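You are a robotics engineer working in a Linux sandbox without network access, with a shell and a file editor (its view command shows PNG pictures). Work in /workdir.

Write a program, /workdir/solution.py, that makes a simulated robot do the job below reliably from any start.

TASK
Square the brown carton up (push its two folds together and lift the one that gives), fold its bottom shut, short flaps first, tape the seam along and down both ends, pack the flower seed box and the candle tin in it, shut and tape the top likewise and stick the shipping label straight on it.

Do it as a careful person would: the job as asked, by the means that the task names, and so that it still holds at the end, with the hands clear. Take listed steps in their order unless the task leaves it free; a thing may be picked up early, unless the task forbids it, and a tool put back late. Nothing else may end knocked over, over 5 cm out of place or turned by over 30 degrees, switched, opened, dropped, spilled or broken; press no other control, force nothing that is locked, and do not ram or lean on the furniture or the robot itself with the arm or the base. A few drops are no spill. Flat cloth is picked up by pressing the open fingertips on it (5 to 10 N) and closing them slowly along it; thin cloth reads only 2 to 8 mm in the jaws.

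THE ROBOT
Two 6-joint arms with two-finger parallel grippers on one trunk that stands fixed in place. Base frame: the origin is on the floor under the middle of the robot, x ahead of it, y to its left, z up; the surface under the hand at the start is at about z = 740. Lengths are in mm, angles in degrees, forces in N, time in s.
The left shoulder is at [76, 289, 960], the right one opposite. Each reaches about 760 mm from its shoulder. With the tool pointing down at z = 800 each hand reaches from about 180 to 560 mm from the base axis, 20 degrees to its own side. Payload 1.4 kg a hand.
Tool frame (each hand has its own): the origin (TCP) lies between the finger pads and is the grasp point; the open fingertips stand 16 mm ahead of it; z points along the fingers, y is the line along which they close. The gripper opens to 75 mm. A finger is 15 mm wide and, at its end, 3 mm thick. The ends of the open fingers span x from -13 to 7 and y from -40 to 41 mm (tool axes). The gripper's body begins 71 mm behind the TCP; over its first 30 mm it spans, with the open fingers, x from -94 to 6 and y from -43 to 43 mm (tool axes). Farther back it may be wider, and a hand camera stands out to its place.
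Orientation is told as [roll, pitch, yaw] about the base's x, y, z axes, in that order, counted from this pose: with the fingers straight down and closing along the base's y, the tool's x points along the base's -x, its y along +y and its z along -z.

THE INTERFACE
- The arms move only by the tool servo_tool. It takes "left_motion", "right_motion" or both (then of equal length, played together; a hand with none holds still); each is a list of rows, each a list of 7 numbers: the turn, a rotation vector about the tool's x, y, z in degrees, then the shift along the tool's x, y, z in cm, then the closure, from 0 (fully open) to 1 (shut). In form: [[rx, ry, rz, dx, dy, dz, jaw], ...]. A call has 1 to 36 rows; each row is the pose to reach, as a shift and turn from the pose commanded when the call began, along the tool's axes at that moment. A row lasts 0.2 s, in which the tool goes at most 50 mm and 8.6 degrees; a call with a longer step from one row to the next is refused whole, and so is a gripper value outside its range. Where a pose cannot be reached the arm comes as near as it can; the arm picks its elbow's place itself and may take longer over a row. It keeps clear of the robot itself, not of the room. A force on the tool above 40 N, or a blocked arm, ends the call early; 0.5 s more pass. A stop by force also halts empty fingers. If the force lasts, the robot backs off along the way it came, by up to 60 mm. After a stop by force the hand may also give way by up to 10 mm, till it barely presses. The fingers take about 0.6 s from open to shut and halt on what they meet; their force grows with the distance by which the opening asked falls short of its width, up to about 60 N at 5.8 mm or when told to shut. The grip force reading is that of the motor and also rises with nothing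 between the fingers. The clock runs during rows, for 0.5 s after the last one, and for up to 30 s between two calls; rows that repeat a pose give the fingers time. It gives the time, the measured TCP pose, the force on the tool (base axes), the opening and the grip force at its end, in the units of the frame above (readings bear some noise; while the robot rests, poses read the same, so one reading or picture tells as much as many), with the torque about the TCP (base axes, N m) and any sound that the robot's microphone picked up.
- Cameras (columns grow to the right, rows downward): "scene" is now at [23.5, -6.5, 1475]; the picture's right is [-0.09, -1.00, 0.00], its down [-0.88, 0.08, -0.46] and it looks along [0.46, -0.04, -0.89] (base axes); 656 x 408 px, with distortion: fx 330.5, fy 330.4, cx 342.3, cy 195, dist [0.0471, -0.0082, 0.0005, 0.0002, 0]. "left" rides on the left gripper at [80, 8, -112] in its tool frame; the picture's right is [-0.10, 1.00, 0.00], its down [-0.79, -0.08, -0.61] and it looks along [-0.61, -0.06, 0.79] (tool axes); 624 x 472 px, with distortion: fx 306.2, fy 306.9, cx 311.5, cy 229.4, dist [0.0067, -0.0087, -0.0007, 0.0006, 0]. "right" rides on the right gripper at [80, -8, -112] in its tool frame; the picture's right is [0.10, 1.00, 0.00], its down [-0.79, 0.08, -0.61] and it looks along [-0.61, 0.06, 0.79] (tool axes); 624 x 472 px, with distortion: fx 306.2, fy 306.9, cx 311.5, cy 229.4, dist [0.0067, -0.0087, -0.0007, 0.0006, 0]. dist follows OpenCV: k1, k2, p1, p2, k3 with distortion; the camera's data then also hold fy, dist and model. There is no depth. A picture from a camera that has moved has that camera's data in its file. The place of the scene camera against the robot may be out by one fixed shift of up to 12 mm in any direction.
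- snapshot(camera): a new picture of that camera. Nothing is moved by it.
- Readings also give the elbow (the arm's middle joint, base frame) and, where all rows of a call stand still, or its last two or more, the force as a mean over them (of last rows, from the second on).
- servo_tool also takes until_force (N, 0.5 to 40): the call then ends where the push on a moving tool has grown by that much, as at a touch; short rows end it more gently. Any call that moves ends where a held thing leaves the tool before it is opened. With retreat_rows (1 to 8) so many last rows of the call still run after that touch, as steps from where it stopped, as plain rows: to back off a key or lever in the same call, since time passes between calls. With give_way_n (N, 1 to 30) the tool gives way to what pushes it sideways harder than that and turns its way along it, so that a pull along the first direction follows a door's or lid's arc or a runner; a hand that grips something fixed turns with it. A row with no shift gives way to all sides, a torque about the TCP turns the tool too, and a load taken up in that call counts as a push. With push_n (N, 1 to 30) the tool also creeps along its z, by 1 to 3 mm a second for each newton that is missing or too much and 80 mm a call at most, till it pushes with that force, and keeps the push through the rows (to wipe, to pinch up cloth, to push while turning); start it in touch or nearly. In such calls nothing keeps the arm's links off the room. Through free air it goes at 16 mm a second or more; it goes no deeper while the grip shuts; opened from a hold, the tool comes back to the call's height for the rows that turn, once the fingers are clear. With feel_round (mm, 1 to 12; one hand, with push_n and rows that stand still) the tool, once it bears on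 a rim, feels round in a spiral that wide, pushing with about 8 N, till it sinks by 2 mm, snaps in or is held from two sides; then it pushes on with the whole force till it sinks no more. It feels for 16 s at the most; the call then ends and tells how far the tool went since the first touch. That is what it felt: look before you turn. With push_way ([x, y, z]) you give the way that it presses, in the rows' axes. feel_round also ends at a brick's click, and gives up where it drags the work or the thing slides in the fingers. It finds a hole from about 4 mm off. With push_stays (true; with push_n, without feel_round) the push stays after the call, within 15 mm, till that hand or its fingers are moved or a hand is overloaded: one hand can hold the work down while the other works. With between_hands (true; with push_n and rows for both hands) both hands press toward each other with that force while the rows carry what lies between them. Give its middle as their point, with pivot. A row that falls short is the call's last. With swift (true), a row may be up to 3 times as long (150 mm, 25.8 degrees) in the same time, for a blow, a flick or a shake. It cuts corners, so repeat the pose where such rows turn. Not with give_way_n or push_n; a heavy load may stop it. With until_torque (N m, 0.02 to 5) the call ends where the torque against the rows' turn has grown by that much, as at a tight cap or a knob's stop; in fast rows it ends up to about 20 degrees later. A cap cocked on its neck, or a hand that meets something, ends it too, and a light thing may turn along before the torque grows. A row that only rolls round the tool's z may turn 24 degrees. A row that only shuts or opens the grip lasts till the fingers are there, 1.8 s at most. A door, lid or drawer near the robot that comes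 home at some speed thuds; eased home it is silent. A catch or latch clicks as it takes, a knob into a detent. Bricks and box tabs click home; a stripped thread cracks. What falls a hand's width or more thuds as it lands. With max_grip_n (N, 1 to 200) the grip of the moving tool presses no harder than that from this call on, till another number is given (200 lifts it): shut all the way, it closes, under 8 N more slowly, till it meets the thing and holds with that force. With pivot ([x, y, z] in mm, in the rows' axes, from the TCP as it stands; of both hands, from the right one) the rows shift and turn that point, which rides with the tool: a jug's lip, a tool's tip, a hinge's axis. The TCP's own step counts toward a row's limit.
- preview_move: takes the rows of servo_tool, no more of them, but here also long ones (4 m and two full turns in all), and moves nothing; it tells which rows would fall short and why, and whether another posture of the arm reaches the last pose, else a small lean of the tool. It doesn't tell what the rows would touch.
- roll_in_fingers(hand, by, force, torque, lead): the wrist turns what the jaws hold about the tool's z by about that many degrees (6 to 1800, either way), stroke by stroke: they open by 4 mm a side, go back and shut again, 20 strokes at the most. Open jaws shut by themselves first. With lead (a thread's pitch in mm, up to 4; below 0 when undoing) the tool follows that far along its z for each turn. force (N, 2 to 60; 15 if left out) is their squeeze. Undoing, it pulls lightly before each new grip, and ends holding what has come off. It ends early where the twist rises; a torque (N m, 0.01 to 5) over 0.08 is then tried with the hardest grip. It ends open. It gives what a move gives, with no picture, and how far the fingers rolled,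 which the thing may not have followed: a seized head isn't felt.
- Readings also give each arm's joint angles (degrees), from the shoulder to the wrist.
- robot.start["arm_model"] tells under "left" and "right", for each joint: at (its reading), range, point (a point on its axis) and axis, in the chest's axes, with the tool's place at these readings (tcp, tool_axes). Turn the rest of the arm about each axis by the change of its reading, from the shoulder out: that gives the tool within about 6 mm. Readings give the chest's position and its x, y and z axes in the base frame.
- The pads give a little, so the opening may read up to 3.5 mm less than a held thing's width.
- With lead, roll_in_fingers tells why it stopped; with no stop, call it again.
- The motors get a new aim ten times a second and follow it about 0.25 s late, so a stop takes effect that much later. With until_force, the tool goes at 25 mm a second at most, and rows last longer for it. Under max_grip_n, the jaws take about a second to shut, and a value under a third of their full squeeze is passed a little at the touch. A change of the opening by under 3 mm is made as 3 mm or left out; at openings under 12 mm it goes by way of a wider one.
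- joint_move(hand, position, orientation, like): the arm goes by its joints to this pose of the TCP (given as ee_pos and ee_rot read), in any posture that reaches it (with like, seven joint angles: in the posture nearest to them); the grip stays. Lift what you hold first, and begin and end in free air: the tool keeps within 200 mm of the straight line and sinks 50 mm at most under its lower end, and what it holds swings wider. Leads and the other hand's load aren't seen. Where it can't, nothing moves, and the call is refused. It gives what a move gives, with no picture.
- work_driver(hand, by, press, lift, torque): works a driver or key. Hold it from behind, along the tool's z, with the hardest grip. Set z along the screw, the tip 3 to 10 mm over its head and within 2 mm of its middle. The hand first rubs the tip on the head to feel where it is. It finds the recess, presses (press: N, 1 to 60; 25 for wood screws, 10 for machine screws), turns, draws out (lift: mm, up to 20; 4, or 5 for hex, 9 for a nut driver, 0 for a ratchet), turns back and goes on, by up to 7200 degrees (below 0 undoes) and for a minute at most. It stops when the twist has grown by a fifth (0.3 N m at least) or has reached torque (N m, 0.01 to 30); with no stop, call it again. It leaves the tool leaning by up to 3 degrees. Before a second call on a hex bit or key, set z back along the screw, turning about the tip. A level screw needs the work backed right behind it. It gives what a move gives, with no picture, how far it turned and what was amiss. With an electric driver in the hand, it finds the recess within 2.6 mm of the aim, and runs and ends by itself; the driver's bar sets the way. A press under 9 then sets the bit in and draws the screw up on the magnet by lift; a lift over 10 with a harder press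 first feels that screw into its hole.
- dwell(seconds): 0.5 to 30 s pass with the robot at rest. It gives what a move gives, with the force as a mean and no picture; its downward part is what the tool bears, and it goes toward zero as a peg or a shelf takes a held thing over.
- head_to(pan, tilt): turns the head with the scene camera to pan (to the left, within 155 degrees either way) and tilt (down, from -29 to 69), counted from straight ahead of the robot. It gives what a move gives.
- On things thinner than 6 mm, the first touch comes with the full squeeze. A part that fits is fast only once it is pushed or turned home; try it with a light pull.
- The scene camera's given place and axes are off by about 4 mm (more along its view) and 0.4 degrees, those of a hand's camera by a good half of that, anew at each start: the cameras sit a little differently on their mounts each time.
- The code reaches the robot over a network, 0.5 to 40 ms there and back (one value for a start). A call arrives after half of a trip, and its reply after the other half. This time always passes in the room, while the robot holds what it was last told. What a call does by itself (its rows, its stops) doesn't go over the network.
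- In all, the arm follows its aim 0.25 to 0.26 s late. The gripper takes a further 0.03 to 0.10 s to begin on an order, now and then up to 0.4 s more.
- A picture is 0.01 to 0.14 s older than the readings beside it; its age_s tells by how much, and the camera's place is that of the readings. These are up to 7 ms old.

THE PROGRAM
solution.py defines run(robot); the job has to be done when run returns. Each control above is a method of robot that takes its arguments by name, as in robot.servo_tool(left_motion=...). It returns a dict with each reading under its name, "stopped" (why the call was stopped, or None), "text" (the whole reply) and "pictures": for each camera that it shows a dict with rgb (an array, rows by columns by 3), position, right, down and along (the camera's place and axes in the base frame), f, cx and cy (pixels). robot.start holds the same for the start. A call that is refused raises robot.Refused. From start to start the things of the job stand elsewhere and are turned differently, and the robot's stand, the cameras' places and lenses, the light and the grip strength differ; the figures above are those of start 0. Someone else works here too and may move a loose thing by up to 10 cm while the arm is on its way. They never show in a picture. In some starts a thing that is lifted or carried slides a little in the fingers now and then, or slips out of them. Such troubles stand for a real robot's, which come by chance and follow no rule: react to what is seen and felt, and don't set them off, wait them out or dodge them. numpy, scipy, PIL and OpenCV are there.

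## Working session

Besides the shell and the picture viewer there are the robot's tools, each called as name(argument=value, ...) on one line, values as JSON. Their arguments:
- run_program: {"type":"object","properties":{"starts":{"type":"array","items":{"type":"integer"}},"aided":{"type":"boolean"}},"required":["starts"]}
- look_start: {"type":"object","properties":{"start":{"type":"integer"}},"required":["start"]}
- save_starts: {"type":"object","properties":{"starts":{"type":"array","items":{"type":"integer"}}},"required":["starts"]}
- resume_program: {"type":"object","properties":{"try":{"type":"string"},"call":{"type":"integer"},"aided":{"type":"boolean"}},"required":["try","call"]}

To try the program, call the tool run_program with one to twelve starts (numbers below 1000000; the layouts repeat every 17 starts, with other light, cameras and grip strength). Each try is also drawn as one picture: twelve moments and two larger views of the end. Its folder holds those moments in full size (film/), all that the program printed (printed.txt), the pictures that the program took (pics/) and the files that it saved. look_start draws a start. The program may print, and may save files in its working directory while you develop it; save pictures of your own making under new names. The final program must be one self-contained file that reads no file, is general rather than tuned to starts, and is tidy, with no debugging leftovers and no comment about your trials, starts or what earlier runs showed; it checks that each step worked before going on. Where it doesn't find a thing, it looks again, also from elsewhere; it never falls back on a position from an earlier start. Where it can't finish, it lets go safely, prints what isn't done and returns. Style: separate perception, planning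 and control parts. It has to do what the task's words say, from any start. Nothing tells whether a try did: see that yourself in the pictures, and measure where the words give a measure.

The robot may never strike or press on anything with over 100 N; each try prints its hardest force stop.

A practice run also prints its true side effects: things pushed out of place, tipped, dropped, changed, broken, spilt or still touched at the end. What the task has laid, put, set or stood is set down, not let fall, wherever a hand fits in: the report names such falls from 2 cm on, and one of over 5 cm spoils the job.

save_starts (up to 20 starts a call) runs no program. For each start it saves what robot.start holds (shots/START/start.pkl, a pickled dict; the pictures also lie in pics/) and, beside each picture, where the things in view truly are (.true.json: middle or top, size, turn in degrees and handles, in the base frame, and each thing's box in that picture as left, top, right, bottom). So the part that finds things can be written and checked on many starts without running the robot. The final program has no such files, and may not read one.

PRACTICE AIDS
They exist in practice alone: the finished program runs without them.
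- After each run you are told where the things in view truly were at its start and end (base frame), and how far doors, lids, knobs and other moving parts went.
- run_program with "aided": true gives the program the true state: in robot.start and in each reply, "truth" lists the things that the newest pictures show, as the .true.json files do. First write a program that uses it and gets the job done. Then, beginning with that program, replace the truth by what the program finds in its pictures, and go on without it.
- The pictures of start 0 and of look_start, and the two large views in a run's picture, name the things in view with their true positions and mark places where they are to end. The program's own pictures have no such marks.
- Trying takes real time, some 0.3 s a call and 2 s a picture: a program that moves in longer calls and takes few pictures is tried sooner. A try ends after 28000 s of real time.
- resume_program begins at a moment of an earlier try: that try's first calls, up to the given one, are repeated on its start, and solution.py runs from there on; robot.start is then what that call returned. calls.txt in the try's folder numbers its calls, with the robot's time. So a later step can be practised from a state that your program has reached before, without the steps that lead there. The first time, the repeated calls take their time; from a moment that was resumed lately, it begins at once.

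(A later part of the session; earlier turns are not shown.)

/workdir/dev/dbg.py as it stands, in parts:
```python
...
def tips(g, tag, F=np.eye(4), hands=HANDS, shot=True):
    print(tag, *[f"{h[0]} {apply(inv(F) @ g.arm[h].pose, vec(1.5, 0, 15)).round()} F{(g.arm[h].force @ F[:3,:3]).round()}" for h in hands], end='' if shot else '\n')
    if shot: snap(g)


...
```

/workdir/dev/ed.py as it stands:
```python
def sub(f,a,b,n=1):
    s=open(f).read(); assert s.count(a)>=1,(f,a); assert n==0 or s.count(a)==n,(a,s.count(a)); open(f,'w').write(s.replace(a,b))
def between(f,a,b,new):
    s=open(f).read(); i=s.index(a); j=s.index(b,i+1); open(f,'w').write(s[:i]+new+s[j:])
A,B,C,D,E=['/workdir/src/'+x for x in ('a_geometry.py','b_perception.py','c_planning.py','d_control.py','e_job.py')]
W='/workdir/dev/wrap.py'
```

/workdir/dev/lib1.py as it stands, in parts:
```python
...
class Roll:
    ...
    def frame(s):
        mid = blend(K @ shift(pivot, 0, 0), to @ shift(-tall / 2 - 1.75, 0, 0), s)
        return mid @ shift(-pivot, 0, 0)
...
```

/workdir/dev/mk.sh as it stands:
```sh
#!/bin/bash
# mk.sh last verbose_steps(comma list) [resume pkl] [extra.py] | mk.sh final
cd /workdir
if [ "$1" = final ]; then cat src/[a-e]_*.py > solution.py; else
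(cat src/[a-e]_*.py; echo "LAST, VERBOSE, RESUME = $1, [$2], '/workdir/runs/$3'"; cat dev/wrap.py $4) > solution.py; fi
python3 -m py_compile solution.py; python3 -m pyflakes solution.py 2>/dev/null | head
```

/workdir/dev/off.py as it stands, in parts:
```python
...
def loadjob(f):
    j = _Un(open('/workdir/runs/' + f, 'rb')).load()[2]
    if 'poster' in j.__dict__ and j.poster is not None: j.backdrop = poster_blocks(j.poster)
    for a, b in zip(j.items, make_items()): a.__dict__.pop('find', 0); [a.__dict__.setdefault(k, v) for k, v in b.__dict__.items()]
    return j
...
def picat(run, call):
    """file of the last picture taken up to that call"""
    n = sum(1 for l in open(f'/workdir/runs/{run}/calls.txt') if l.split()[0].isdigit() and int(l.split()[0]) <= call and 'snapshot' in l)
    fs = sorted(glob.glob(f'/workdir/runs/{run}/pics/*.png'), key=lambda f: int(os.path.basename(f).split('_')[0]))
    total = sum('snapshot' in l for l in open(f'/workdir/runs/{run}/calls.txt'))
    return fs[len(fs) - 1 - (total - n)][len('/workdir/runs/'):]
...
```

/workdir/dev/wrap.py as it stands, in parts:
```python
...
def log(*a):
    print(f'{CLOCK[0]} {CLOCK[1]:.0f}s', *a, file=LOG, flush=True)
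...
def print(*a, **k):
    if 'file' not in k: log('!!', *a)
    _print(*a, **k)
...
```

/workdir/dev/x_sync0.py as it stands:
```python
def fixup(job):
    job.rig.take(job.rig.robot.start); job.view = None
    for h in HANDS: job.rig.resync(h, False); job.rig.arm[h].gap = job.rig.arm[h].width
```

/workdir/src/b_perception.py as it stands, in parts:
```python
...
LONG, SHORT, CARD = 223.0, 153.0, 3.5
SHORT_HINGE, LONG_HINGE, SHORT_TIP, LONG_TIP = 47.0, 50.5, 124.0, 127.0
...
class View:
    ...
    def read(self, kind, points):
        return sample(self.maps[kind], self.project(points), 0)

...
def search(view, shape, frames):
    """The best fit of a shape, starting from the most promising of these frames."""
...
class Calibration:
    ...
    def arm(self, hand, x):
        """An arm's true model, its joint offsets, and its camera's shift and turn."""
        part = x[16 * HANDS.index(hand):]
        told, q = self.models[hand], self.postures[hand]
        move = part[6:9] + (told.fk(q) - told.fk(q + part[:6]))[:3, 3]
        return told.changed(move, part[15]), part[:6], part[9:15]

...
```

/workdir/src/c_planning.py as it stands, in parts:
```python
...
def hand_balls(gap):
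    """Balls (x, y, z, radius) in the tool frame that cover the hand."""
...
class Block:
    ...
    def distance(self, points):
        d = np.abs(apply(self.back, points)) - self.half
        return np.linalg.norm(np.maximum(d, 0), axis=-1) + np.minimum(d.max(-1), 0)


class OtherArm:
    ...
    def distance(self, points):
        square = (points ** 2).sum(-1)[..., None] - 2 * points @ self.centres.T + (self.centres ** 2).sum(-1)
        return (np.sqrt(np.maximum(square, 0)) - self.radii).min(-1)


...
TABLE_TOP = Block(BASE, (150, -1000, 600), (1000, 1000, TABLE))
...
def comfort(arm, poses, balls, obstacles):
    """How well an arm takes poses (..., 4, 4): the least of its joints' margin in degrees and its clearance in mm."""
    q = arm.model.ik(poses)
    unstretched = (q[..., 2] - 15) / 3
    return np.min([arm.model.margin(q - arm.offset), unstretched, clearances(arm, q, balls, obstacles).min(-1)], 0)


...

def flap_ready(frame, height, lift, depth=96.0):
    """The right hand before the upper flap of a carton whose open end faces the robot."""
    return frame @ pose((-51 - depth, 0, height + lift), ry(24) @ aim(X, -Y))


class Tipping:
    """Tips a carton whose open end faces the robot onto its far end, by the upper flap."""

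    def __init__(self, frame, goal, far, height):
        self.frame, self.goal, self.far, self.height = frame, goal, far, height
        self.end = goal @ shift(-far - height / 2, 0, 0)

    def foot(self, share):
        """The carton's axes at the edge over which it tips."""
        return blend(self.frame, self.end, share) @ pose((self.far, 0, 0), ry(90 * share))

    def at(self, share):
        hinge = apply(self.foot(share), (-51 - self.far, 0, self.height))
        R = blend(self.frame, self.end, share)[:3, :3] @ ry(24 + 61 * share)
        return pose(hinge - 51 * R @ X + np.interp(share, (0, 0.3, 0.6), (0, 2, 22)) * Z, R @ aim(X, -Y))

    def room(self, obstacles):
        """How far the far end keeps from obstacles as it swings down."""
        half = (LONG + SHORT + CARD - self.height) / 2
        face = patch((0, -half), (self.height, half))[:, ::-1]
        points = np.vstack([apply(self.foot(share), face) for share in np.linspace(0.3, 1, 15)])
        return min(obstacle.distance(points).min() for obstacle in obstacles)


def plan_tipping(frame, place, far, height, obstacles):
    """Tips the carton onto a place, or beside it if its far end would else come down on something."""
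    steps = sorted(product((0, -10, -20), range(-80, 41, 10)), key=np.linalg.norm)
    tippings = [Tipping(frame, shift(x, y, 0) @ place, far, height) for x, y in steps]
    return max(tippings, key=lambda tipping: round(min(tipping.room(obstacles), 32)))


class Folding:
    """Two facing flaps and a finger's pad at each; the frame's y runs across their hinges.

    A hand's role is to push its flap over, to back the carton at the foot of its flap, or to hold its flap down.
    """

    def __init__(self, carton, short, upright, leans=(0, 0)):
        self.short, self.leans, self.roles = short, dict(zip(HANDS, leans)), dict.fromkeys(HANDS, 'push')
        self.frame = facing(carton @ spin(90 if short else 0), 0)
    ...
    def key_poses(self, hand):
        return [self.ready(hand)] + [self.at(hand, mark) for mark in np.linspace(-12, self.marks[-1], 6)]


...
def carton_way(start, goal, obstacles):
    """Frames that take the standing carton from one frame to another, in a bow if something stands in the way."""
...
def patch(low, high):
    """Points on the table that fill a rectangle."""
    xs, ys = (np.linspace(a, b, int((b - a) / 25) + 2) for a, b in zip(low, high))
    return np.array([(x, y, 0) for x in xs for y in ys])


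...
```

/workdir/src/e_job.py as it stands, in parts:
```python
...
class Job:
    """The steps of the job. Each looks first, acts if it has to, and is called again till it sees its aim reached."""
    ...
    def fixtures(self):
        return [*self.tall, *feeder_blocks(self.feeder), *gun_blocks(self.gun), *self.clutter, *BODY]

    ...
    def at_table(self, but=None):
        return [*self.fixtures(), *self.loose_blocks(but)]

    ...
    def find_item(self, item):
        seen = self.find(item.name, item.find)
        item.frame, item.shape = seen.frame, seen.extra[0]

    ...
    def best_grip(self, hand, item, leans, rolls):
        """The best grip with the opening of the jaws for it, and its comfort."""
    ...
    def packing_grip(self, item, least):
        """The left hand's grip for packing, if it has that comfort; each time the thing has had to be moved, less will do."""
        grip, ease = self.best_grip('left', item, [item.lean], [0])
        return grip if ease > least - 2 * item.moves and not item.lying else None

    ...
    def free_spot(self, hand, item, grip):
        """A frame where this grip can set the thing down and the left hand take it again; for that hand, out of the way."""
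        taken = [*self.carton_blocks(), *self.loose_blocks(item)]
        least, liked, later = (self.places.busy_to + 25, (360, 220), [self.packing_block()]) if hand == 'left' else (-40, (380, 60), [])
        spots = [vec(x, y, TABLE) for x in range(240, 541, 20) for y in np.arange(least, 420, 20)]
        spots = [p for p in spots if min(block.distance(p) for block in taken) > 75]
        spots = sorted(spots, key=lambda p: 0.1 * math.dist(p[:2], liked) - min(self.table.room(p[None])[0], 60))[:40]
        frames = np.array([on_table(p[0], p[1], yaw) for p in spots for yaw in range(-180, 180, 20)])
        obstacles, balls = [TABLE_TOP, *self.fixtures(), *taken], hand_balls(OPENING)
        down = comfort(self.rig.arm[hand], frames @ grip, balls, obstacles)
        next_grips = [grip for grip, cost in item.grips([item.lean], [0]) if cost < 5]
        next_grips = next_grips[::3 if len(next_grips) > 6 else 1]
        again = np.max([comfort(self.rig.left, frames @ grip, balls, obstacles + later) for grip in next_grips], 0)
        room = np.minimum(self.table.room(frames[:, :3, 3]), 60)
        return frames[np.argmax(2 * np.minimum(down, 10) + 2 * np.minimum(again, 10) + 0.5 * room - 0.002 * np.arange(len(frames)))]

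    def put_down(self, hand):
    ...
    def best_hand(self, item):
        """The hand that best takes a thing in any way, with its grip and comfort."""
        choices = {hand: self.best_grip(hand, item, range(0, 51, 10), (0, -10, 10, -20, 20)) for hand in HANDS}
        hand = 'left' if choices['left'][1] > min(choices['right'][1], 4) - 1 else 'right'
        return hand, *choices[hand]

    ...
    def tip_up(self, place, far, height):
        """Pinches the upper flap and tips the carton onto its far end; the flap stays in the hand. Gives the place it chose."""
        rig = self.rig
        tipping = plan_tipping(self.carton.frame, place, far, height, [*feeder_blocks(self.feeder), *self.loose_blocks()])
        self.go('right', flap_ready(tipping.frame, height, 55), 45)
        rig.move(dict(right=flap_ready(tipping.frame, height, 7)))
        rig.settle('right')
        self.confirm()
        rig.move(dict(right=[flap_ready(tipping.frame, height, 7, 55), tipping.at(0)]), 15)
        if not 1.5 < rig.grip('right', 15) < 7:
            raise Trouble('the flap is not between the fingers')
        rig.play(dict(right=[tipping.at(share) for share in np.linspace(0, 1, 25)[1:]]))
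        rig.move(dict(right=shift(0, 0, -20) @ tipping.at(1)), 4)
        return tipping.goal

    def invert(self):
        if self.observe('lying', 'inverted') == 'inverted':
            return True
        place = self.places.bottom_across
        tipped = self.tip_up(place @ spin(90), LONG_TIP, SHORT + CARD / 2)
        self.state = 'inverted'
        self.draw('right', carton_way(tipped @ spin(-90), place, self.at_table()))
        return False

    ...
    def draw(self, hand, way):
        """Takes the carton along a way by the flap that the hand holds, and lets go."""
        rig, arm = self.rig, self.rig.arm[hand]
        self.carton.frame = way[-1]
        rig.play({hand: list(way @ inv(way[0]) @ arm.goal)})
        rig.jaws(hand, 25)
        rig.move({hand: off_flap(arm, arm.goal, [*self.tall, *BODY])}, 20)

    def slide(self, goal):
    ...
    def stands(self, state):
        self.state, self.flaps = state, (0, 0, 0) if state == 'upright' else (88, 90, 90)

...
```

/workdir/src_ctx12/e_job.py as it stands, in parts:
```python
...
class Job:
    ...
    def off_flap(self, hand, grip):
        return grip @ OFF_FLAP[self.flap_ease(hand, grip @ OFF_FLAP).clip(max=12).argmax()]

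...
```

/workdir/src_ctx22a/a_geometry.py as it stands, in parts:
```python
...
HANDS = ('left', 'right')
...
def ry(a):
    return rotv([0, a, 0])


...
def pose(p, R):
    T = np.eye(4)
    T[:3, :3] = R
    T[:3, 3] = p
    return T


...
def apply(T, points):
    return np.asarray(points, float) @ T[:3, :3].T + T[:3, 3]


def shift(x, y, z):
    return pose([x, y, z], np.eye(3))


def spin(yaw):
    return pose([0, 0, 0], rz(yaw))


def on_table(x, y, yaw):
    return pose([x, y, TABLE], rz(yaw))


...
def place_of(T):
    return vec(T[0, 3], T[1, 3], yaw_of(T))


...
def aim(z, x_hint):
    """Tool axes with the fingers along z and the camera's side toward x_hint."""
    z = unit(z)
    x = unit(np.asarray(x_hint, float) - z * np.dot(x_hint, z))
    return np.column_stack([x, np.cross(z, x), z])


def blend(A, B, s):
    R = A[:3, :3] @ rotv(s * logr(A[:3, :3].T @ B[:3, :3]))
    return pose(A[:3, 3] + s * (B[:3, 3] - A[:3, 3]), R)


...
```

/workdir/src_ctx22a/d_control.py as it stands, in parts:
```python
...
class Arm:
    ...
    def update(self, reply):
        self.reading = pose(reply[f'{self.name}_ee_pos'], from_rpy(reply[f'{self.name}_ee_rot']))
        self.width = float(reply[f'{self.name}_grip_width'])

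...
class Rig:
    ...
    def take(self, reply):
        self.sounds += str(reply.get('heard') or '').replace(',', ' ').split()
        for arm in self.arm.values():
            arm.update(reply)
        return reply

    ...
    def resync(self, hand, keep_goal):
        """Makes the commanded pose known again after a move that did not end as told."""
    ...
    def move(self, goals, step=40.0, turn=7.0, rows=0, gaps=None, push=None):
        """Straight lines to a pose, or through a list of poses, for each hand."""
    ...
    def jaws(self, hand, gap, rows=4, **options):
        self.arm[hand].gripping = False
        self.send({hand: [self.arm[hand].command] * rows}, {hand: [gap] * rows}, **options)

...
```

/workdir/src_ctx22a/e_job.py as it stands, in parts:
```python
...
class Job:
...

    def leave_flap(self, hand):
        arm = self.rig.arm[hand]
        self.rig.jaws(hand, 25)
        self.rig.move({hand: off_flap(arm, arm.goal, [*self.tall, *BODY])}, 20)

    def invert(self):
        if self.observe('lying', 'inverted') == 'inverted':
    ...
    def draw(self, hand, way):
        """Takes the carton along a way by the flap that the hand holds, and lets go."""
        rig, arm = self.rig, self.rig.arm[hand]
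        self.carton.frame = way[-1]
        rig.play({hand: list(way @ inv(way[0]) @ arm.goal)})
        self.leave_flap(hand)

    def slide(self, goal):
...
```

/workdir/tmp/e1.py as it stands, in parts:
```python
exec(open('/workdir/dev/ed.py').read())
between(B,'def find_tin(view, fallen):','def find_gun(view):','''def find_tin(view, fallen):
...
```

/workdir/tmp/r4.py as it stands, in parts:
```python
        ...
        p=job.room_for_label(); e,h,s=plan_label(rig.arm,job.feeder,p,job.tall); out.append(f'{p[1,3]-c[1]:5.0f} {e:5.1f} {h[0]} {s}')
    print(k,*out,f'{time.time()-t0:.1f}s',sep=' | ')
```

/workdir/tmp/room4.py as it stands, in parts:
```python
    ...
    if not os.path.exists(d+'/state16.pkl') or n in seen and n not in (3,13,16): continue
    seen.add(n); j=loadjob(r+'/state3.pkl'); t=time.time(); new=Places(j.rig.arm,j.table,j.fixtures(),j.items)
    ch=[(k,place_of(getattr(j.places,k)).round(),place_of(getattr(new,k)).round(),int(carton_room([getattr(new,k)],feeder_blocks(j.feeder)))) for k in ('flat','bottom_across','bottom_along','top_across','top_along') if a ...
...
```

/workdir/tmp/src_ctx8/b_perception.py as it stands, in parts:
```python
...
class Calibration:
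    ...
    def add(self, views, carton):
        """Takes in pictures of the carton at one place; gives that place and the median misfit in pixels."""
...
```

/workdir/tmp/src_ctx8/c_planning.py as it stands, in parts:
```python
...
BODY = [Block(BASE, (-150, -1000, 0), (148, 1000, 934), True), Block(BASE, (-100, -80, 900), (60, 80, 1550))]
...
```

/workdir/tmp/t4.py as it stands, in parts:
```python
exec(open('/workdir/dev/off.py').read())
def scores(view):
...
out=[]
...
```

```bash
cd /workdir && python3 - <<'EOF'
exec(open('/workdir/dev/ed.py').read())
sub(E,"60))[:40]","60))[:70]")
sub(E,'''        room = np.minimum(self.table.room(frames[:, :3, 3]), 60)
        return frames[np.argmax(2 * np.minimum(down, 10) + 2 * np.minimum(again, 10) + 0.5 * room - 0.002 * np.arange(len(frames)))]
''','''        worth = sum(2 * np.minimum(ease, 10) + 4 * np.minimum(ease, 2) for ease in (down, again))
        room = self.table.room(frames[:, :3, 3])
        return frames[np.argmax(worth + 0.5 * np.minimum(room, 60) + 3 * np.minimum(room, 35) - 0.002 * np.arange(len(frames)))]
''')
EOF
cat > tmp/t3.py <<'EOF'
exec(open('/workdir/dev/off.py').read())
seen=set()
for d in sorted(glob.glob('/workdir/runs/1[0-5]*_start*/state5.pkl'))[::-1]:
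    run=d.split('/')[-2]; L=int(run.split('start')[1])%17
    if L in seen or run[:3] in ('147','148','149','153'): continue
    job=loadjob(run+'/state3.pkl'); seen.add(L); out=[]; t0=time.time()
    for item in job.items:
        for n in range(6):
            if item.frame[1,3]>job.places.busy_to and job.packing_grip(item,6): break
            hand,(grip,gap),ease=job.best_hand(item); item.frame=job.free_spot(hand,item,grip); item.moves+=hand=='left'
            out.append(f"{hand[0]}{ease:.0f}/{comfort(job.rig.arm[hand],item.frame@grip,hand_balls(75),[TABLE_TOP,*job.at_table(item)]):.0f}")
        pts=apply(item.frame,patch((-item.size[0]/2,-item.size[1]/2),(item.size[0]/2,item.size[1]/2))+20*Z)
        out.append(str(place_of(item.frame).round().astype(int))+f' room {job.table.room(item.frame[None,:3,3])[0]:.0f} gap {min(b.distance(pts).min() for b in job.at_table(item)):.0f} |')
    job.state='upright'; job.carton.frame=job.places.top_across
    for item in job.items:
        out.append(f"{job.best_grip('left',item,[item.lean],[0])[1]:.0f}"); item.packed=True
    print(L,*out,f'{time.time()-t0:.1f}s')
EOF
python3 tmp/t3.py; python3 - <<'EOF'
exec(open('/workdir/dev/off.py').read())
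for l in open('/workdir/runs/150_start217/calls.txt'):
    if 'snapshot' in l:
        f=picat('150_start217',int(l.split()[0])); n=int(os.path.basename(f).split('_')[0])
        if 730<n<830: print(l.strip(),f[-14:])
EOF
dev/mk.sh 9 "" 151_start220/state8.pkl dev/x_sync0.py
```

```text
16 l8/8 [ 400  160 -180] room 65 gap 20 | l16/16 [ 280  140 -120] room 76 gap 40 | 15 15 4.6s
13 l16/12 [ 420  150 -180] room 62 gap 29 | l16/16 [ 300  170 -140] room 64 gap 35 | 15 12 5.3s
10 l16/13 [ 340  230 -180] room 75 gap 43 | l13/14 [460 230 -60] room 72 gap 38 | 15 14 5.3s
4 l16/16 [ 280  220 -100] room 75 gap 50 | [386 217  10] room 88 gap 49 | 15 15 1.2s
3 l15/15 [ 360  190 -100] room 67 gap 20 | l12/16 [ 460  190 -180] room 89 gap 45 | 15 12 5.2s
14 l10/15 [ 380  220 -160] room 60 gap 20 | l13/15 [ 540  160 -100] room 60 gap 16 | 14 12 4.4s
0 l14/11 [ 360  210 -180] room 114 gap 70 | l16/16 [ 400  310 -100] room 68 gap 50 | 15 15 3.7s
15 [374 279 161] room 76 gap 61 | l10/15 [ 360  180 -120] room 115 gap 45 | 15 15 3.0s
5 l14/15 [ 380  210 -160] room 65 gap 23 | l15/15 [540 170 -60] room 51 gap 18 | 15 8 4.6s
12 l16/16 [ 400  240 -180] room 65 gap 33 | [296 228   7] room 91 gap 33 | 15 15 1.0s
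11 l10/15 [ 340  220 -120] room 78 gap 29 | l14/15 [ 320  340 -100] room 45 gap 40 | 15 15 4.5s
9 l12/15 [ 360  220 -180] room 60 gap 28 | l16/16 [ 460  140 -100] room 70 gap 40 | 12 13 4.4s
8 l16/16 [ 320  160 -180] room 65 gap 45 | [395 255   6] room 60 gap 23 | 15 15 1.0s
7 l16/16 [ 320  280 -100] room 65 gap 35 | [362 163   8] room 106 gap 48 | 15 15 1.0s
6 l16/12 [ 280  240 -140] room 72 gap 28 | [310 136  15] room 51 gap 34 | 15 13 1.0s
2 l16/16 [340 200  60] room 60 gap 13 | [465 143  12] room 69 gap 36 | 15 13 1.0s
1 l9/9 [ 360  220 -180] room 60 gap 32 | l13/10 [540 160 -80] room 60 gap 22 | 15 12 4.5s
696 718.5 s snapshot /734_scene.png
713 742.1 s snapshot /751_scene.png
723 750.1 s snapshot s/761_left.png
730 755.6 s snapshot /768_scene.png
737 765.5 s snapshot /775_scene.png
750 783.0 s snapshot /788_scene.png
756 788.3 s snapshot s/794_left.png
763 792.3 s snapshot s/801_left.png
790 822.7 s snapshot /828_scene.png
```

resume_program(try="150_start220", call=267)

```text
start 220: the program ran to its end; ended at 388 s after 35 calls; force stops 0; side effects: none; picture: runs/154_start220/film.png
truly, at the start (base frame, mm): brown carton middle [395.0, -209.0, 742.0], turned -89.0 degrees; flower seed box middle [259.0, -55.0, 760.0], turned -117.0 degrees; brown carton inside top [351.0, -210.0, 818.0], turned -89.0 degrees; candle tin middle [320.0, 46.0, 761.0], turned 178.0 degrees; shipping label middle [542.0, 20.0, 815.0], turned -58.0 degrees; brown carton back wall middle [397.0, -359.0, 751.0], turned to 178.0 degrees (shut 90.0, open 0.0); brown carton back bottom flap middle [309.0, -360.0, 751.0], turned to 0.0 degrees (shut 90.0, open 0.0); brown carton front bottom flap middle [306.0, -211.0, 742.0], turned to 0.0 degrees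 (shut 90.0, open 0.0); brown carton left wall middle [395.0, -174.0, 748.0], turned to 2.0 degrees (shut 90.0, open 0.0); brown carton left bottom flap middle [310.0, -175.0, 748.0], turned to 0.0 degrees (shut 90.0, open 0.0); brown carton back top flap middle [486.0, -358.0, 751.0], turned to 0.0 degrees (shut 90.0, open 0.0); brown carton front top flap middle [484.0, -208.0, 742.0], turned to 0.0 degrees (shut 90.0, open 0.0); brown carton left top flap middle [480.0, -173.0, 748.0], turned to 0.0 degrees (shut 90.0, open 0.0); spare tape roll middle [335.0, 255.0, 764.0], turned -90.0 degrees; leaflet middle [642.0, -290.0, 873.0], turned -96.0 degrees; label feeder middle [564.0, 34.0, 777.0], turned -58.0 degrees
truly, at the end (base frame, mm): brown carton middle [318.0, -161.0, 866.0], turned -89.0 degrees; flower seed box middle [403.0, 158.0, 760.0], turned 2.0 degrees; brown carton inside top [395.0, -160.0, 911.0], turned -89.0 degrees; candle tin middle [281.0, 141.0, 761.0], turned 53.0 degrees; shipping label middle [542.0, 20.0, 815.0], turned -58.0 degrees; spare tape roll middle [335.0, 255.0, 764.0], turned -90.0 degrees; brown carton right bottom flap middle [396.0, -261.0, 951.0], turned to 0.0 degrees (shut 90.0, open 0.0); brown carton right wall middle [396.0, -261.0, 866.0], turned to 98.5 degrees (shut 90.0, open 0.0); green tape gun middle [442.0, -624.0, 769.0], turned -6.0 degrees; brown carton front bottom flap middle [318.0, -161.0, 955.0], turned to -0.0 degrees (shut 90.0, open 0.0); brown carton left bottom flap middle [392.0, -37.0, 951.0], turned to -0.0 degrees (shut 90.0, open 0.0); brown carton right top flap middle [396.0, -261.0, 782.0], turned to 0.0 degrees (shut 90.0, open 0.0); brown carton left wall middle [392.0, -37.0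, 866.0], turned to 98.5 degrees (shut 90.0, open 0.0); spare printer roll middle [555.0, 225.0, 780.0], turned -90.0 degrees; brown carton front top flap middle [319.0, -161.0, 778.0], turned to 0.9 degrees (shut 90.0, open 0.0); brown carton left top flap middle [392.0, -38.0, 782.0], turned to 1.3 degrees (shut 90.0, open 0.0)
truly, parts that move: brown carton back wall turns from 90 (shut) to 0 (open) degrees: 178 at the start, 45 to 178 on the way, 81.5 at the end; brown carton back bottom flap turns from 90 (shut) to 0 (open) degrees: 0 at the start, -12.3 to 5.7 on the way, 1.1 at the end; brown carton front bottom flap turns from 90 (shut) to 0 (open) degrees: 0 at the start, 0 to 0 on the way, -0 at the end; brown carton left wall turns from 90 (shut) to 0 (open) degrees: 2 at the start, 2 to 135 on the way, 98.5 at the end; brown carton left bottom flap turns from 90 (shut) to 0 (open) degrees: 0 at the start, 0 to 0 on the way, -0 at the end; brown carton back top flap turns from 90 (shut) to 0 (open) degrees: 0 at the start, -0.1 to 0.3 on the way, 0.3 at the end; brown carton front top flap turns from 90 (shut) to 0 (open) degrees: 0 at the start, 0 to 4.3 on the way, 0.9 at the end; brown carton left top flap turns from 90 (shut) to 0 (open) degrees: 0 at the start, 0 to 2.5 on the way, 1.3 at the end
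[8:256] end [288, 388.2]
```

```bash
cd /workdir && cat > tmp/t3.py <<'EOF'
exec(open('/workdir/dev/off.py').read())
for run in ('151_start220','151_start217','129_start173','151_start214'):
    job=loadjob(run+'/state8.pkl'); out=[]
    for s in ((0,0),(0,-20),(-20,-20),(0,-40),(-20,-40),(0,-60),(-20,-60),(0,-80)):
        f=Folding(shift(*s,0)@job.places.bottom_across,True,False)
        out.append([round(comfort(job.rig.arm[h],np.array(f.key_poses(h)),hand_balls(30),job.fixtures()).min()) for h in HANDS])
    print(run,place_of(job.places.bottom_across),*out)
EOF
python3 tmp/t3.py; cut -c1-150 runs/154_start220/log.txt
```

```text
151_start220 [ 390. -135.  -90.] [16, 25] [14, 24] [16, 24] [11, 24] [13, 24] [8, 23] [11, 23] [-1, 22]
151_start217 [ 390. -145.  -90.] [15, 25] [12, 24] [14, 24] [9, 23] [12, 23] [4, 22] [8, 22] [-2, 21]
129_start173 [ 400. -125.  -90.] [13, 26] [11, 26] [14, 26] [8, 25] [11, 25] [-3, 24] [7, 24] [-5, 23]
151_start214 [ 400. -125.  -90.] [16, 24] [14, 23] [16, 24] [11, 23] [14, 23] [8, 22] [11, 22] [0, 21]
255 349s RESYNC left
256 350s RESYNC right
256 350s == step 8 stand it bottom up
257 350s find carton [ 379.1 -189.4    5. ] [94.] q0.91
257 350s observe lying
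259 358s held_up 0,-1,0
260 358s SHORT right hand would fall short: row 2 (row 2: the arm would meet the robot's body; short by 9.0 mm and 0.0 degrees; no clear posture reach
261 359s REACH right hand out of reach, approached as far as the arm can: row 2 (row 2: the arm would meet the robot's body; short by 12.0 mm and 0.0 
262 359s RESYNC right
263 359s SHORT right hand would fall short: row 1 (row 1: the arm would meet the robot's body; short by 15.0 mm and 2.0 degrees; no clear posture reac
264 360s REACH right hand out of reach, approached as far as the arm can: row 1 (row 1: the arm would meet the robot's body; short by 17.0 mm and 2.0 
265 360s SHORT right hand would fall short: row 1 (row 1: the arm would meet the robot's body; short by 3.0 mm and 0.0 degrees; no clear posture reach
266 361s REACH right hand out of reach, approached as far as the arm can: row 1 (row 1: the arm would meet the robot's body; short by 4.0 mm and 1.0 d
267 362s RESYNC right
268 362s SHORT right hand would fall short: row 1 (row 1: the arm would meet the robot's body; short by 20.0 mm and 5.0 degrees; no clear posture reac
269 362s REACH right hand out of reach, approached as far as the arm can: row 1 (row 1: the arm would meet the robot's body; short by 19.0 mm and 5.0 
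270 363s RESYNC right
271 363s   refit q0.89 d1
275 369s grip right 4.7 10.8 -2,0,-6
287 388s held_up -2,1,4
288 388s find carton [ 394.6 -150.3  -88.8] [98.  3.  6.  2.] q0.88
288 388s observe inverted
288 388s !! end [288, 388.2]
```

```bash
cd /workdir && sed -n 115,125p src/c_planning.py; grep -n "^BODY" src/*.py; cat > tmp/t3.py <<'EOF'
exec(open('/workdir/dev/off.py').read())
from collections import Counter
cnt=Counter(); n=0; held=[]
for f in sorted(glob.glob('runs/1[0-5]?_start*/log.txt')):
    step=None; s=set(); n+=1
    for l in open(f):
        if '== step' in l: step=int(l.split()[4])
        m=re.search(r'REACH (\w+).*short by ([\d.]+)',l)
        if m and float(m[2])>4: s.add((step,m[1]))
        if 'held up' in l or 'no free way' in l: held.append((f[5:-8],step,l.split('trouble: ')[-1][:22]))
    cnt.update(s)
print(n,cnt); print(held)
job=loadjob('151_start220/state8.pkl'); h=SHORT+CARD/2
def ready(frame,lift,swing,pitch,depth=96):
    return frame@shift(-100,0,h+lift)@spin(swing)@pose((100-51-depth,0,0),ry(pitch)@aim(X,-Y))
for p in ((379,-189,5),(368,-191,-21),(360,-180,5),(387,-114,6),(402,-105,12),(430,-126,0),(370,-120,0)):
    fr=on_table(*p)
    print(p,*[[round(min(comfort(job.rig.right,ready(fr,l,s,pt),hand_balls(45),BODY) for l in (7,55))) for s in (-40,-30,-15,0,15,30)] for pt in (24,34)])
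EOF
python3 tmp/t3.py
```

```text
def self_room(model, q):
    """How far the hand is from where the robot stops it, short of its stand and of its own upper arm."""
    guarded = np.array([(0, 30, 0, 22), (0, -30, 0, 22), (-33, 15, -68, 59), (-33, -15, -68, 59), (85, 0, -114, 20), (-44, 0, -150, 49)])
    centres = arm_balls(model, q, guarded)[0][..., :len(guarded), :]
    joints, shares = model.chain(q)[1], np.linspace(0, 1, 7)[:, None]
    upper = joints[..., :1, :] * (1 - shares) + joints[..., 1:2, :] * shares
    from_arm = np.linalg.norm(centres[..., None, :] - upper[..., None, :, :], axis=-1).min(-1) - 45
    from_foot = np.linalg.norm(np.maximum(centres - model.foot, (-np.inf, -np.inf, 0)), axis=-1) - 54
    return (np.min([STAND.distance(centres), from_arm, from_foot], 0) - guarded[:, 3]).min(-1)


110 Counter({(8, 'right'): 1})
[('114_start118', 15, 'the right hand is held'), ('115_start118', 15, 'the right hand is held'), ('115_start118', 15, 'the right hand is held'), ('117_start121', 10, 'the right hand is held'), ('117_start121', 10, 'the right hand is held'), ('117_start121', 10, 'the right hand is held'), ('117_start121', 10, 'the right hand is held'), ('117_start121', 10, 'the right hand is held'), ('118_start121', 10, 'the right hand is held'), ('120_start158', 15, 'the left arm has no fr'), ('120_start158', 15, 'the left arm has no fr'), ('125_start167', 7, 'the right arm has no f'), ('125_start167', 7, 'the right arm has no f'), ('125_start167', 7, 'the right arm has no f'), ('125_start167', 7, 'the right arm has no f'), ('134_start175', 12, 'the left hand is held '), ('134_start184', 15, 'the right hand is held')]
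(379, -189, 5) [5, -4, -16, -11, -39, -72] [16, 7, -10, 1, -26, -52]
(368, -191, -21) [-20, -12, 2, -8, -11, -12] [-11, -3, 10, 4, 1, 0]
(360, -180, 5) [-6, -10, -25, -25, -35, -79] [6, 2, -21, -15, -24, -58]
(387, -114, 6) [2, -1, -8, -11, -11, -9] [10, 11, 4, 1, 1, 1]
(402, -105, 12) [13, 5, -3, -6, -5, -10] [21, 16, 9, 6, 5, 0]
(430, -126, 0) [2, 19, 20, 11, 6, -4] [10, 24, 31, 22, 14, 5]
(370, -120, 0) [-8, -5, -11, -12, -12, -12] [1, 7, 1, 0, 0, 0]
```

```bash
cd /workdir && grep -n "flap_ready" src/*.py; cat > tmp/e1.py <<'EOF'
exec(open('/workdir/dev/ed.py').read())
between(C,'def flap_ready(','class Folding:','''class Tipping:
    """Tips a carton whose open end faces the robot onto its far end, by the upper flap."""

    def __init__(self, frame, goal, far, height):
        self.frame, self.goal, self.far, self.height = frame, goal, far, height
        self.end, self.pitch = goal @ shift(-far - height / 2, 0, 0), 24.0

    def ready(self, lift, depth=96.0):
        """The right hand before the upper flap."""
        return self.frame @ pose((-51 - depth, 0, self.height + lift), ry(self.pitch) @ aim(X, -Y))

    def foot(self, share):
        """The carton's axes at the edge over which it tips."""
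        return blend(self.frame, self.end, share) @ pose((self.far, 0, 0), ry(90 * share))

    def at(self, share):
        hinge = apply(self.foot(share), (-51 - self.far, 0, self.height))
        R = blend(self.frame, self.end, share)[:3, :3] @ ry(self.pitch + (85 - self.pitch) * share)
        return pose(hinge - 51 * R @ X + np.interp(share, (0, 0.3, 0.6), (0, 2, 22)) * Z, R @ aim(X, -Y))

    def room(self, obstacles):
        """How far the far end keeps from obstacles as it swings down."""
        half = (LONG + SHORT + CARD - self.height) / 2
        face = patch((0, -half), (self.height, half))[:, ::-1]
        points = np.vstack([apply(self.foot(share), face) for share in np.linspace(0.3, 1, 15)])
        return min(obstacle.distance(points).min() for obstacle in obstacles)


def plan_tipping(arm, frame, place, far, height, obstacles):
    """Tips the carton onto a place, or beside it if it would come down on something; near the robot the hand is held steeper."""
    steps = sorted(product((0, -10, -20), range(-60, 41, 10)), key=np.linalg.norm)
    tippings = [Tipping(frame, shift(x, y, 0) @ place, far, height) for x, y in steps]
    best = max(tippings, key=lambda tipping: round(min(tipping.room(obstacles), 32)))
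    if comfort(arm, np.array([best.ready(55), best.ready(7)]), hand_balls(45), BODY).min() < -9:
        best.pitch = 34.0
    return best


''')
sub(E,'plan_tipping(self.carton.frame,','plan_tipping(rig.right, self.carton.frame,')
sub(E,'flap_ready(tipping.frame, height, ','tipping.ready(',3)
sub(E,'''        place = self.places.bottom_across
        tipped = self.tip_up(place @ spin(90), LONG_TIP, SHORT + CARD / 2)
        self.state = 'inverted'
        self.draw('right', carton_way(tipped @ spin(-90), place, self.at_table()))
''','''        self.places.bottom_across = self.tip_up(self.places.bottom_across @ spin(90), LONG_TIP, SHORT + CARD / 2) @ spin(-90)
        self.state, self.carton.frame = 'inverted', self.places.bottom_across
        self.leave_flap('right')
''')
sub(E,'''        rig.jaws(hand, 25)
        rig.move({hand: off_flap(arm, arm.goal, [*self.tall, *BODY])}, 20)
''','''        self.leave_flap(hand)
''')
sub(E,'''    def invert(self):''','''    def leave_flap(self, hand):
        arm = self.rig.arm[hand]
        self.rig.jaws(hand, 25)
        self.rig.move({hand: off_flap(arm, arm.goal, [*self.tall, *BODY])}, 20)

    def invert(self):''')
EOF
python3 tmp/e1.py; dev/mk.sh 10 "" 151_start220/state8.pkl dev/x_sync0.py;  grep -n "def stands" -A8 src/e_job.py
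```

```text
src/c_planning.py:291:def flap_ready(frame, height, lift, depth=96.0):
src/e_job.py:630:        self.go('right', flap_ready(tipping.frame, height, 55), 45)
src/e_job.py:631:        rig.move(dict(right=flap_ready(tipping.frame, height, 7)))
src/e_job.py:634:        rig.move(dict(right=[flap_ready(tipping.frame, height, 7, 55), tipping.at(0)]), 15)
982:    def stands(self, state):
983-        self.state, self.flaps = state, (0, 0, 0) if state == 'upright' else (88, 90, 90)
984-
985-    def turn_over(self):
986-        self.stands(self.state if self.state == 'inverted' else self.way_up())
987-        state = self.observe(self.state)
988-        if state == 'inverted':
989-            self.tumble()
990-        elif state == 'tumbled':
```

resume_program(try="150_start220", call=267)

```text
start 220: the program ran to its end; ended at 475 s after 98 calls; force stops 0; side effects: none; picture: runs/155_start220/film.png
truly, at the start (base frame, mm): brown carton middle [395.0, -209.0, 742.0], turned -89.0 degrees; flower seed box middle [259.0, -55.0, 760.0], turned -117.0 degrees; brown carton inside top [351.0, -210.0, 818.0], turned -89.0 degrees; candle tin middle [320.0, 46.0, 761.0], turned 178.0 degrees; shipping label middle [542.0, 20.0, 815.0], turned -58.0 degrees; brown carton back wall middle [397.0, -359.0, 751.0], turned to 178.0 degrees (shut 90.0, open 0.0); brown carton back bottom flap middle [309.0, -360.0, 751.0], turned to 0.0 degrees (shut 90.0, open 0.0); brown carton front bottom flap middle [306.0, -211.0, 742.0], turned to 0.0 degrees (shut 90.0, open 0.0); brown carton left wall middle [395.0, -174.0, 748.0], turned to 2.0 degrees (shut 90.0, open 0.0); brown carton left bottom flap middle [310.0, -175.0, 748.0], turned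 to 0.0 degrees (shut 90.0, open 0.0); brown carton back top flap middle [486.0, -358.0, 751.0], turned to 0.0 degrees (shut 90.0, open 0.0); brown carton front top flap middle [484.0, -208.0, 742.0], turned to 0.0 degrees (shut 90.0, open 0.0); brown carton left top flap middle [480.0, -173.0, 748.0], turned to 0.0 degrees (shut 90.0, open 0.0); spare tape roll middle [335.0, 255.0, 764.0], turned -90.0 degrees; leaflet middle [642.0, -290.0, 873.0], turned -96.0 degrees; label feeder middle [564.0, 34.0, 777.0], turned -58.0 degrees
truly, at the end (base frame, mm): brown carton middle [357.0, -181.0, 742.0], turned -89.0 degrees; flower seed box middle [403.0, 158.0, 760.0], turned 2.0 degrees; candle tin middle [281.0, 141.0, 761.0], turned 53.0 degrees; shipping label middle [542.0, 20.0, 815.0], turned -58.0 degrees; spare tape roll middle [335.0, 255.0, 764.0], turned -90.0 degrees; brown carton right bottom flap middle [273.0, -296.0, 818.0], turned to 0.0 degrees (shut 90.0, open 0.0); brown carton right wall middle [358.0, -295.0, 819.0], turned to 88.1 degrees (shut 90.0, open 0.0); brown carton back bottom flap middle [268.0, -187.0, 896.0], turned to -0.8 degrees (shut 90.0, open 0.0); green tape gun middle [442.0, -624.0, 769.0], turned -6.0 degrees; brown carton right top flap middle [443.0, -294.0, 818.0], turned to 0.0 degrees (shut 90.0, open 0.0); brown carton back wall middle [357.0, -186.0, 895.0], turned to 91.9 degrees (shut 90.0, open 0.0); spare printer roll middle [555.0, 225.0, 780.0], turned -90.0 degrees; brown carton left bottom flap middle [271.0, -73.0, 819.0], turned to -0.0 degrees (shut 90.0, open 0.0); brown carton front bottom flap middle [268.0, -182.0, 742.0], turned to 1.0 degrees (shut 90.0, open 0.0); brown carton back top flap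 middle [446.0, -185.0, 895.0], turned to 0.1 degrees (shut 90.0, open 0.0); brown carton left wall middle [356.0, -72.0, 819.0], turned to 88.1 degrees (shut 90.0, open 0.0)
truly, parts that move: brown carton back wall turns from 90 (shut) to 0 (open) degrees: 178 at the start, 87.3 to 178 on the way, 91.9 at the end; brown carton back bottom flap turns from 90 (shut) to 0 (open) degrees: 0 at the start, -9.4 to 0 on the way, -0.8 at the end; brown carton front bottom flap turns from 90 (shut) to 0 (open) degrees: 0 at the start, 0 to 1.1 on the way, 1 at the end; brown carton left wall turns from 90 (shut) to 0 (open) degrees: 2 at the start, 2 to 92.7 on the way, 88.1 at the end; brown carton left bottom flap turns from 90 (shut) to 0 (open) degrees: 0 at the start, 0 to 0 on the way, -0 at the end; brown carton back top flap turns from 90 (shut) to 0 (open) degrees: 0 at the start, -0.1 to 0.1 on the way, 0.1 at the end; brown carton front top flap turns from 90 (shut) to 0 (open) degrees: 0 at the start, 0 to 5.3 on the way, 1.1 at the end; brown carton left top flap turns from 90 (shut) to 0 (open) degrees: 0 at the start, 0 to 1.3 on the way, 1.3 at the end
[8:256] trouble: the flap is not between the fingers
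trouble: the flap is not between the fingers
trouble: the right hand is held up by something
trouble: the right hand is held up by something
trouble: the right hand is held up by something
not done: stand it bottom up
```

```bash
cd /workdir && cut -c1-130 runs/155_start220/log.txt | grep -v insist; cat > dev/x_up.py <<'EOF'
def fixup(job):
    job.rig.take(job.rig.robot.start); job.view = None
    for h in HANDS: job.rig.resync(h, False); job.rig.arm[h].gap = job.rig.arm[h].width
    job.stands('upright'); job.carton.frame = job.places.top_across
    for item in job.items: job.find_item(item)
    fold, tape = Job.fold_end, Job.tape_end
    Job.fold_end = lambda j, up: fold(j, up) if up else True
    Job.tape_end = lambda j, up: tape(j, up) if up else True
    Job.turn_over = lambda j: True
EOF
dev/mk.sh 14 "" 151_start217/state9.pkl dev/x_up.py
```

```text
255 349s RESYNC left
256 350s RESYNC right
256 350s == step 8 stand it bottom up
257 350s find carton [ 379.  -189.4    4.8] [94.] q0.91
257 350s observe lying
259 358s held_up 0,-1,-1
266 360s   refit q0.90 d1
270 366s grip right 9.0 10.3 -1,1,-7
270 366s !! trouble: the flap is not between the fingers
276 377s held_up 0,0,0
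277 377s find carton [ 374.8 -185.6    2.3] [91.] q0.91
277 377s observe lying
279 385s held_up 1,0,0
288 388s   refit q0.89 d2
292 394s grip right 9.8 9.1 -3,0,-7
292 394s !! trouble: the flap is not between the fingers
298 405s held_up 0,1,-1
299 405s find carton [ 357.1 -183.8    0.3] [90.] q0.90
299 405s observe lying
301 413s held_up 0,1,-2
302 413s SHORT right hand would fall short: row 1, 2 (row 1: the arm would meet the robot's body; short by 23.0 mm and 1.0 degrees
303 414s REACH right hand out of reach, approached as far as the arm can: row 1 (row 1: the arm would meet the robot's body; short
304 415s RESYNC right
305 415s SHORT right hand would fall short: row 1, 2 (row 1: the arm would meet the robot's body; short by 31.0 mm and 2.0 degrees
306 416s REACH right hand out of reach, approached as far as the arm can: row 1 (row 1: the arm would meet the robot's body; short
307 416s RESYNC right
308 416s SHORT right hand would fall short: row 1, 2 (row 1: the arm would meet the robot's body; short by 31.0 mm and 3.0 degrees
309 417s REACH right hand out of reach, approached as far as the arm can: row 1 (row 1: the arm would meet the robot's body; short
310 418s RESYNC right
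310 418s settle ('right', '210,-184,902', 'lag', '0,0,-47', '85,-25,148,48,146,-9')
310 418s !! trouble: the right hand is held up by something
316 429s held_up -1,1,1
317 429s find carton [ 356.8 -184.3    0.1] [90.] q0.91
317 429s observe lying
319 437s held_up 0,0,0
320 437s SHORT right hand would fall short: row 1, 2 (row 1: the arm would meet the robot's body; short by 26.0 mm and 1.0 degrees
321 438s REACH right hand out of reach, approached as far as the arm can: row 1 (row 1: the arm would meet the robot's body; short
322 438s RESYNC right
323 438s SHORT right hand would fall short: row 1, 2 (row 1: the arm would meet the robot's body; short by 31.0 mm and 3.0 degrees
324 439s REACH right hand out of reach, approached as far as the arm can: row 1 (row 1: the arm would meet the robot's body; short
325 440s RESYNC right
326 440s SHORT right hand would fall short: row 1, 2 (row 1: the arm would meet the robot's body; short by 31.0 mm and 3.0 degrees
327 440s REACH right hand out of reach, approached as far as the arm can: row 1 (row 1: the arm would meet the robot's body; short
328 441s RESYNC right
328 441s settle ('right', '210,-185,902', 'lag', '0,-1,-47', '85,-24,147,49,146,-8')
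328 441s !! trouble: the right hand is held up by something
334 452s held_up 0,0,1
335 452s find carton [ 357.1 -183.8    0.1] [89.] q0.91
335 452s observe lying
337 460s held_up 1,0,0
338 460s SHORT right hand would fall short: row 1, 2 (row 1: the arm would meet the robot's body; short by 26.0 mm and 1.0 degrees
339 461s REACH right hand out of reach, approached as far as the arm can: row 1 (row 1: the arm would meet the robot's body; short
340 462s RESYNC right
341 462s SHORT right hand would fall short: row 1, 2 (row 1: the arm would meet the robot's body; short by 32.0 mm and 3.0 degrees
342 462s REACH right hand out of reach, approached as far as the arm can: row 1 (row 1: the arm would meet the robot's body; short
343 463s RESYNC right
344 463s SHORT right hand would fall short: row 1, 2 (row 1: the arm would meet the robot's body; short by 32.0 mm and 3.0 degrees
345 464s REACH right hand out of reach, approached as far as the arm can: row 1 (row 1: the arm would meet the robot's body; short
346 464s RESYNC right
346 464s settle ('right', '210,-184,902', 'lag', '1,-1,-48', '86,-24,147,49,146,-8')
346 464s !! trouble: the right hand is held up by something
352 475s held_up -1,1,0
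352 475s !! not done: stand it bottom up
```

resume_program(try="150_start217", call=789)

```text
start 217: the program ran to its end; ended at 973 s after 148 calls; force stops 0; side effects: none; picture: runs/156_start217/film.png
truly, at the start (base frame, mm): brown carton middle [389.0, -217.0, 742.0], turned -100.0 degrees; flower seed box middle [335.0, -7.0, 760.0], turned 78.0 degrees; brown carton inside top [345.0, -209.0, 818.0], turned -100.0 degrees; candle tin middle [301.0, 100.0, 761.0], turned -118.0 degrees; shipping label middle [536.0, 24.0, 815.0], turned -104.0 degrees; brown carton back bottom flap middle [275.0, -348.0, 751.0], turned to 0.0 degrees (shut 90.0, open 0.0); brown carton front bottom flap middle [301.0, -201.0, 742.0], turned to 0.0 degrees (shut 90.0, open 0.0); brown carton left bottom flap middle [312.0, -167.0, 748.0], turned to 0.0 degrees (shut 90.0, open 0.0); brown carton back wall middle [362.0, -364.0, 751.0], turned to 178.0 degrees (shut 90.0, open 0.0); brown carton left wall middle [395.0, -182.0, 748.0], turned to 2.0 degrees (shut 90.0, open 0.0); spare tape roll middle [385.0, 255.0, 764.0], turned -90.0 degrees; brown carton back top flap middle [450.0, -380.0, 751.0], turned to 0.0 degrees (shut 90.0, open 0.0); brown carton front top flap middle [476.0, -232.0, 742.0], turned to 0.0 degrees (shut 90.0, open 0.0); brown carton left top flap middle [479.0, -197.0, 748.0], turned to 0.0 degrees (shut 90.0, open 0.0); label feeder middle [561.0, 18.0, 777.0], turned -104.0 degrees; leaflet middle [674.0, -318.0, 873.0], turned -101.0 degrees
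truly, at the end (base frame, mm): brown carton middle [443.0, -77.0, 792.0], turned -91.0 degrees; flower seed box middle [416.0, -84.0, 767.0], turned 86.0 degrees; candle tin middle [342.0, -95.0, 767.0], turned -16.0 degrees; shipping label middle [536.0, 24.0, 815.0], turned -104.0 degrees; spare tape roll middle [385.0, 255.0, 764.0], turned -90.0 degrees; brown carton left top flap middle [367.0, 29.0, 877.0], turned to 5.5 degrees (shut 90.0, open 0.0); brown carton right top flap middle [364.0, -190.0, 877.0], turned to 0.5 degrees (shut 90.0, open 0.0); green tape gun middle [479.0, -662.0, 769.0], turned -13.0 degrees; brown carton back top flap middle [289.0, -81.0, 881.0], turned to -0.4 degrees (shut 90.0, open 0.0); brown carton right wall middle [364.0, -191.0, 792.0], turned to 87.4 degrees (shut 90.0, open 0.0); brown carton left bottom flap middle [368.0, -5.0, 746.0], turned to 89.9 degrees (shut 90.0, open 0.0); brown carton back wall middle [289.0, -81.0, 792.0], turned to 92.6 degrees (shut 90.0, open 0.0)
truly, parts that move: brown carton back bottom flap turns from 90 (shut) to 0 (open) degrees: 0 at the start, -14.5 to 90.3 on the way, 90.2 at the end; brown carton front bottom flap turns from 90 (shut) to 0 (open) degrees: 0 at the start, -0.9 to 90.3 on the way, 90.2 at the end; brown carton left bottom flap turns from 90 (shut) to 0 (open) degrees: 0 at the start, 0 to 141.9 on the way, 89.9 at the end; brown carton back wall turns from 90 (shut) to 0 (open) degrees: 178 at the start, 45 to 178 on the way, 92.6 at the end; brown carton left wall turns from 90 (shut) to 0 (open) degrees: 2 at the start, 2 to 135 on the way, 87.4 at the end; brown carton back top flap turns from 90 (shut) to 0 (open) degrees: 0 at the start, -10.7 to 2.7 on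 the way, -0.4 at the end; brown carton front top flap turns from 90 (shut) to 0 (open) degrees: 0 at the start, -0.1 to 2.7 on the way, 0.8 at the end; brown carton left top flap turns from 90 (shut) to 0 (open) degrees: 0 at the start, 0 to 16.5 on the way, 5.5 at the end
[9:277] [10:277] [11:277] [12:277] [13:382] end [422, 973.1]
```

```bash
cd /workdir && cut -c1-130 runs/156_start217/log.txt | grep -v "insist\|held_up"
```

```text
275 823s RESYNC left
276 824s RESYNC right
277 824s find flower seed box [376.8 139.3  41.8] box_shape q0.87
277 824s find candle tin [278.9 200.4  12.4] tin_shape q0.83
277 824s == step 9 fold the bottom shut
277 824s == step 10 tape the bottom
277 824s == step 11 turn the carton over
277 824s == step 12 pack the flower seed box
277 824s find carton [ 370.8 -152.5  -82.2] [92.  4.  4.  4.] q0.89
286 834s   refit q0.91 d1
290 839s grip right 3.0 15.7 2,1,3
299 851s find carton [365.  -82.1 -90.4] [91.  5.  5.  3.] q0.89
299 851s find flower seed box [377.3 139.5  41.6] box_shape q0.86
299 851s best_grip left flower seed box 0.4
299 851s best_grip left flower seed box 10.0
299 851s best_grip right flower seed box 5.1
305 861s approach left flower seed box [376.8 140.2  41.7]
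315 868s grip left 44.5 9.3 1,-1,-1
334 890s find carton [365.1 -81.7 -90.4] [92.  4.  5.  4.] q0.89
334 890s find flower seed box [ 380.5  135.3 -179.9] box_shape q0.81
334 890s best_grip left flower seed box 11.8
344 896s approach left flower seed box [383.2 133.4 179.6]
356 906s grip left 41.4 11.2 1,-1,1
367 916s   refit q0.83 d1
382 932s find carton [365.  -82.5 -90.2] [91.  4.  5.  4.] q0.74
382 932s == step 13 pack the candle tin
382 932s find carton [365.2 -82.3 -90.3] [91.  4.  5.  4.] q0.74
382 932s find candle tin [278.9 200.1  13.3] tin_shape q0.83
382 932s best_grip left candle tin 15.3
390 939s approach left candle tin [281.3 202.8  13.3]
402 947s grip left 54.7 10.1 2,0,1
407 957s   refit q0.71 d1
422 973s find carton [365.2 -82.2 -90.3] [91.  4.  5.  3.] q0.75
422 973s !! end [422, 973.1]
```

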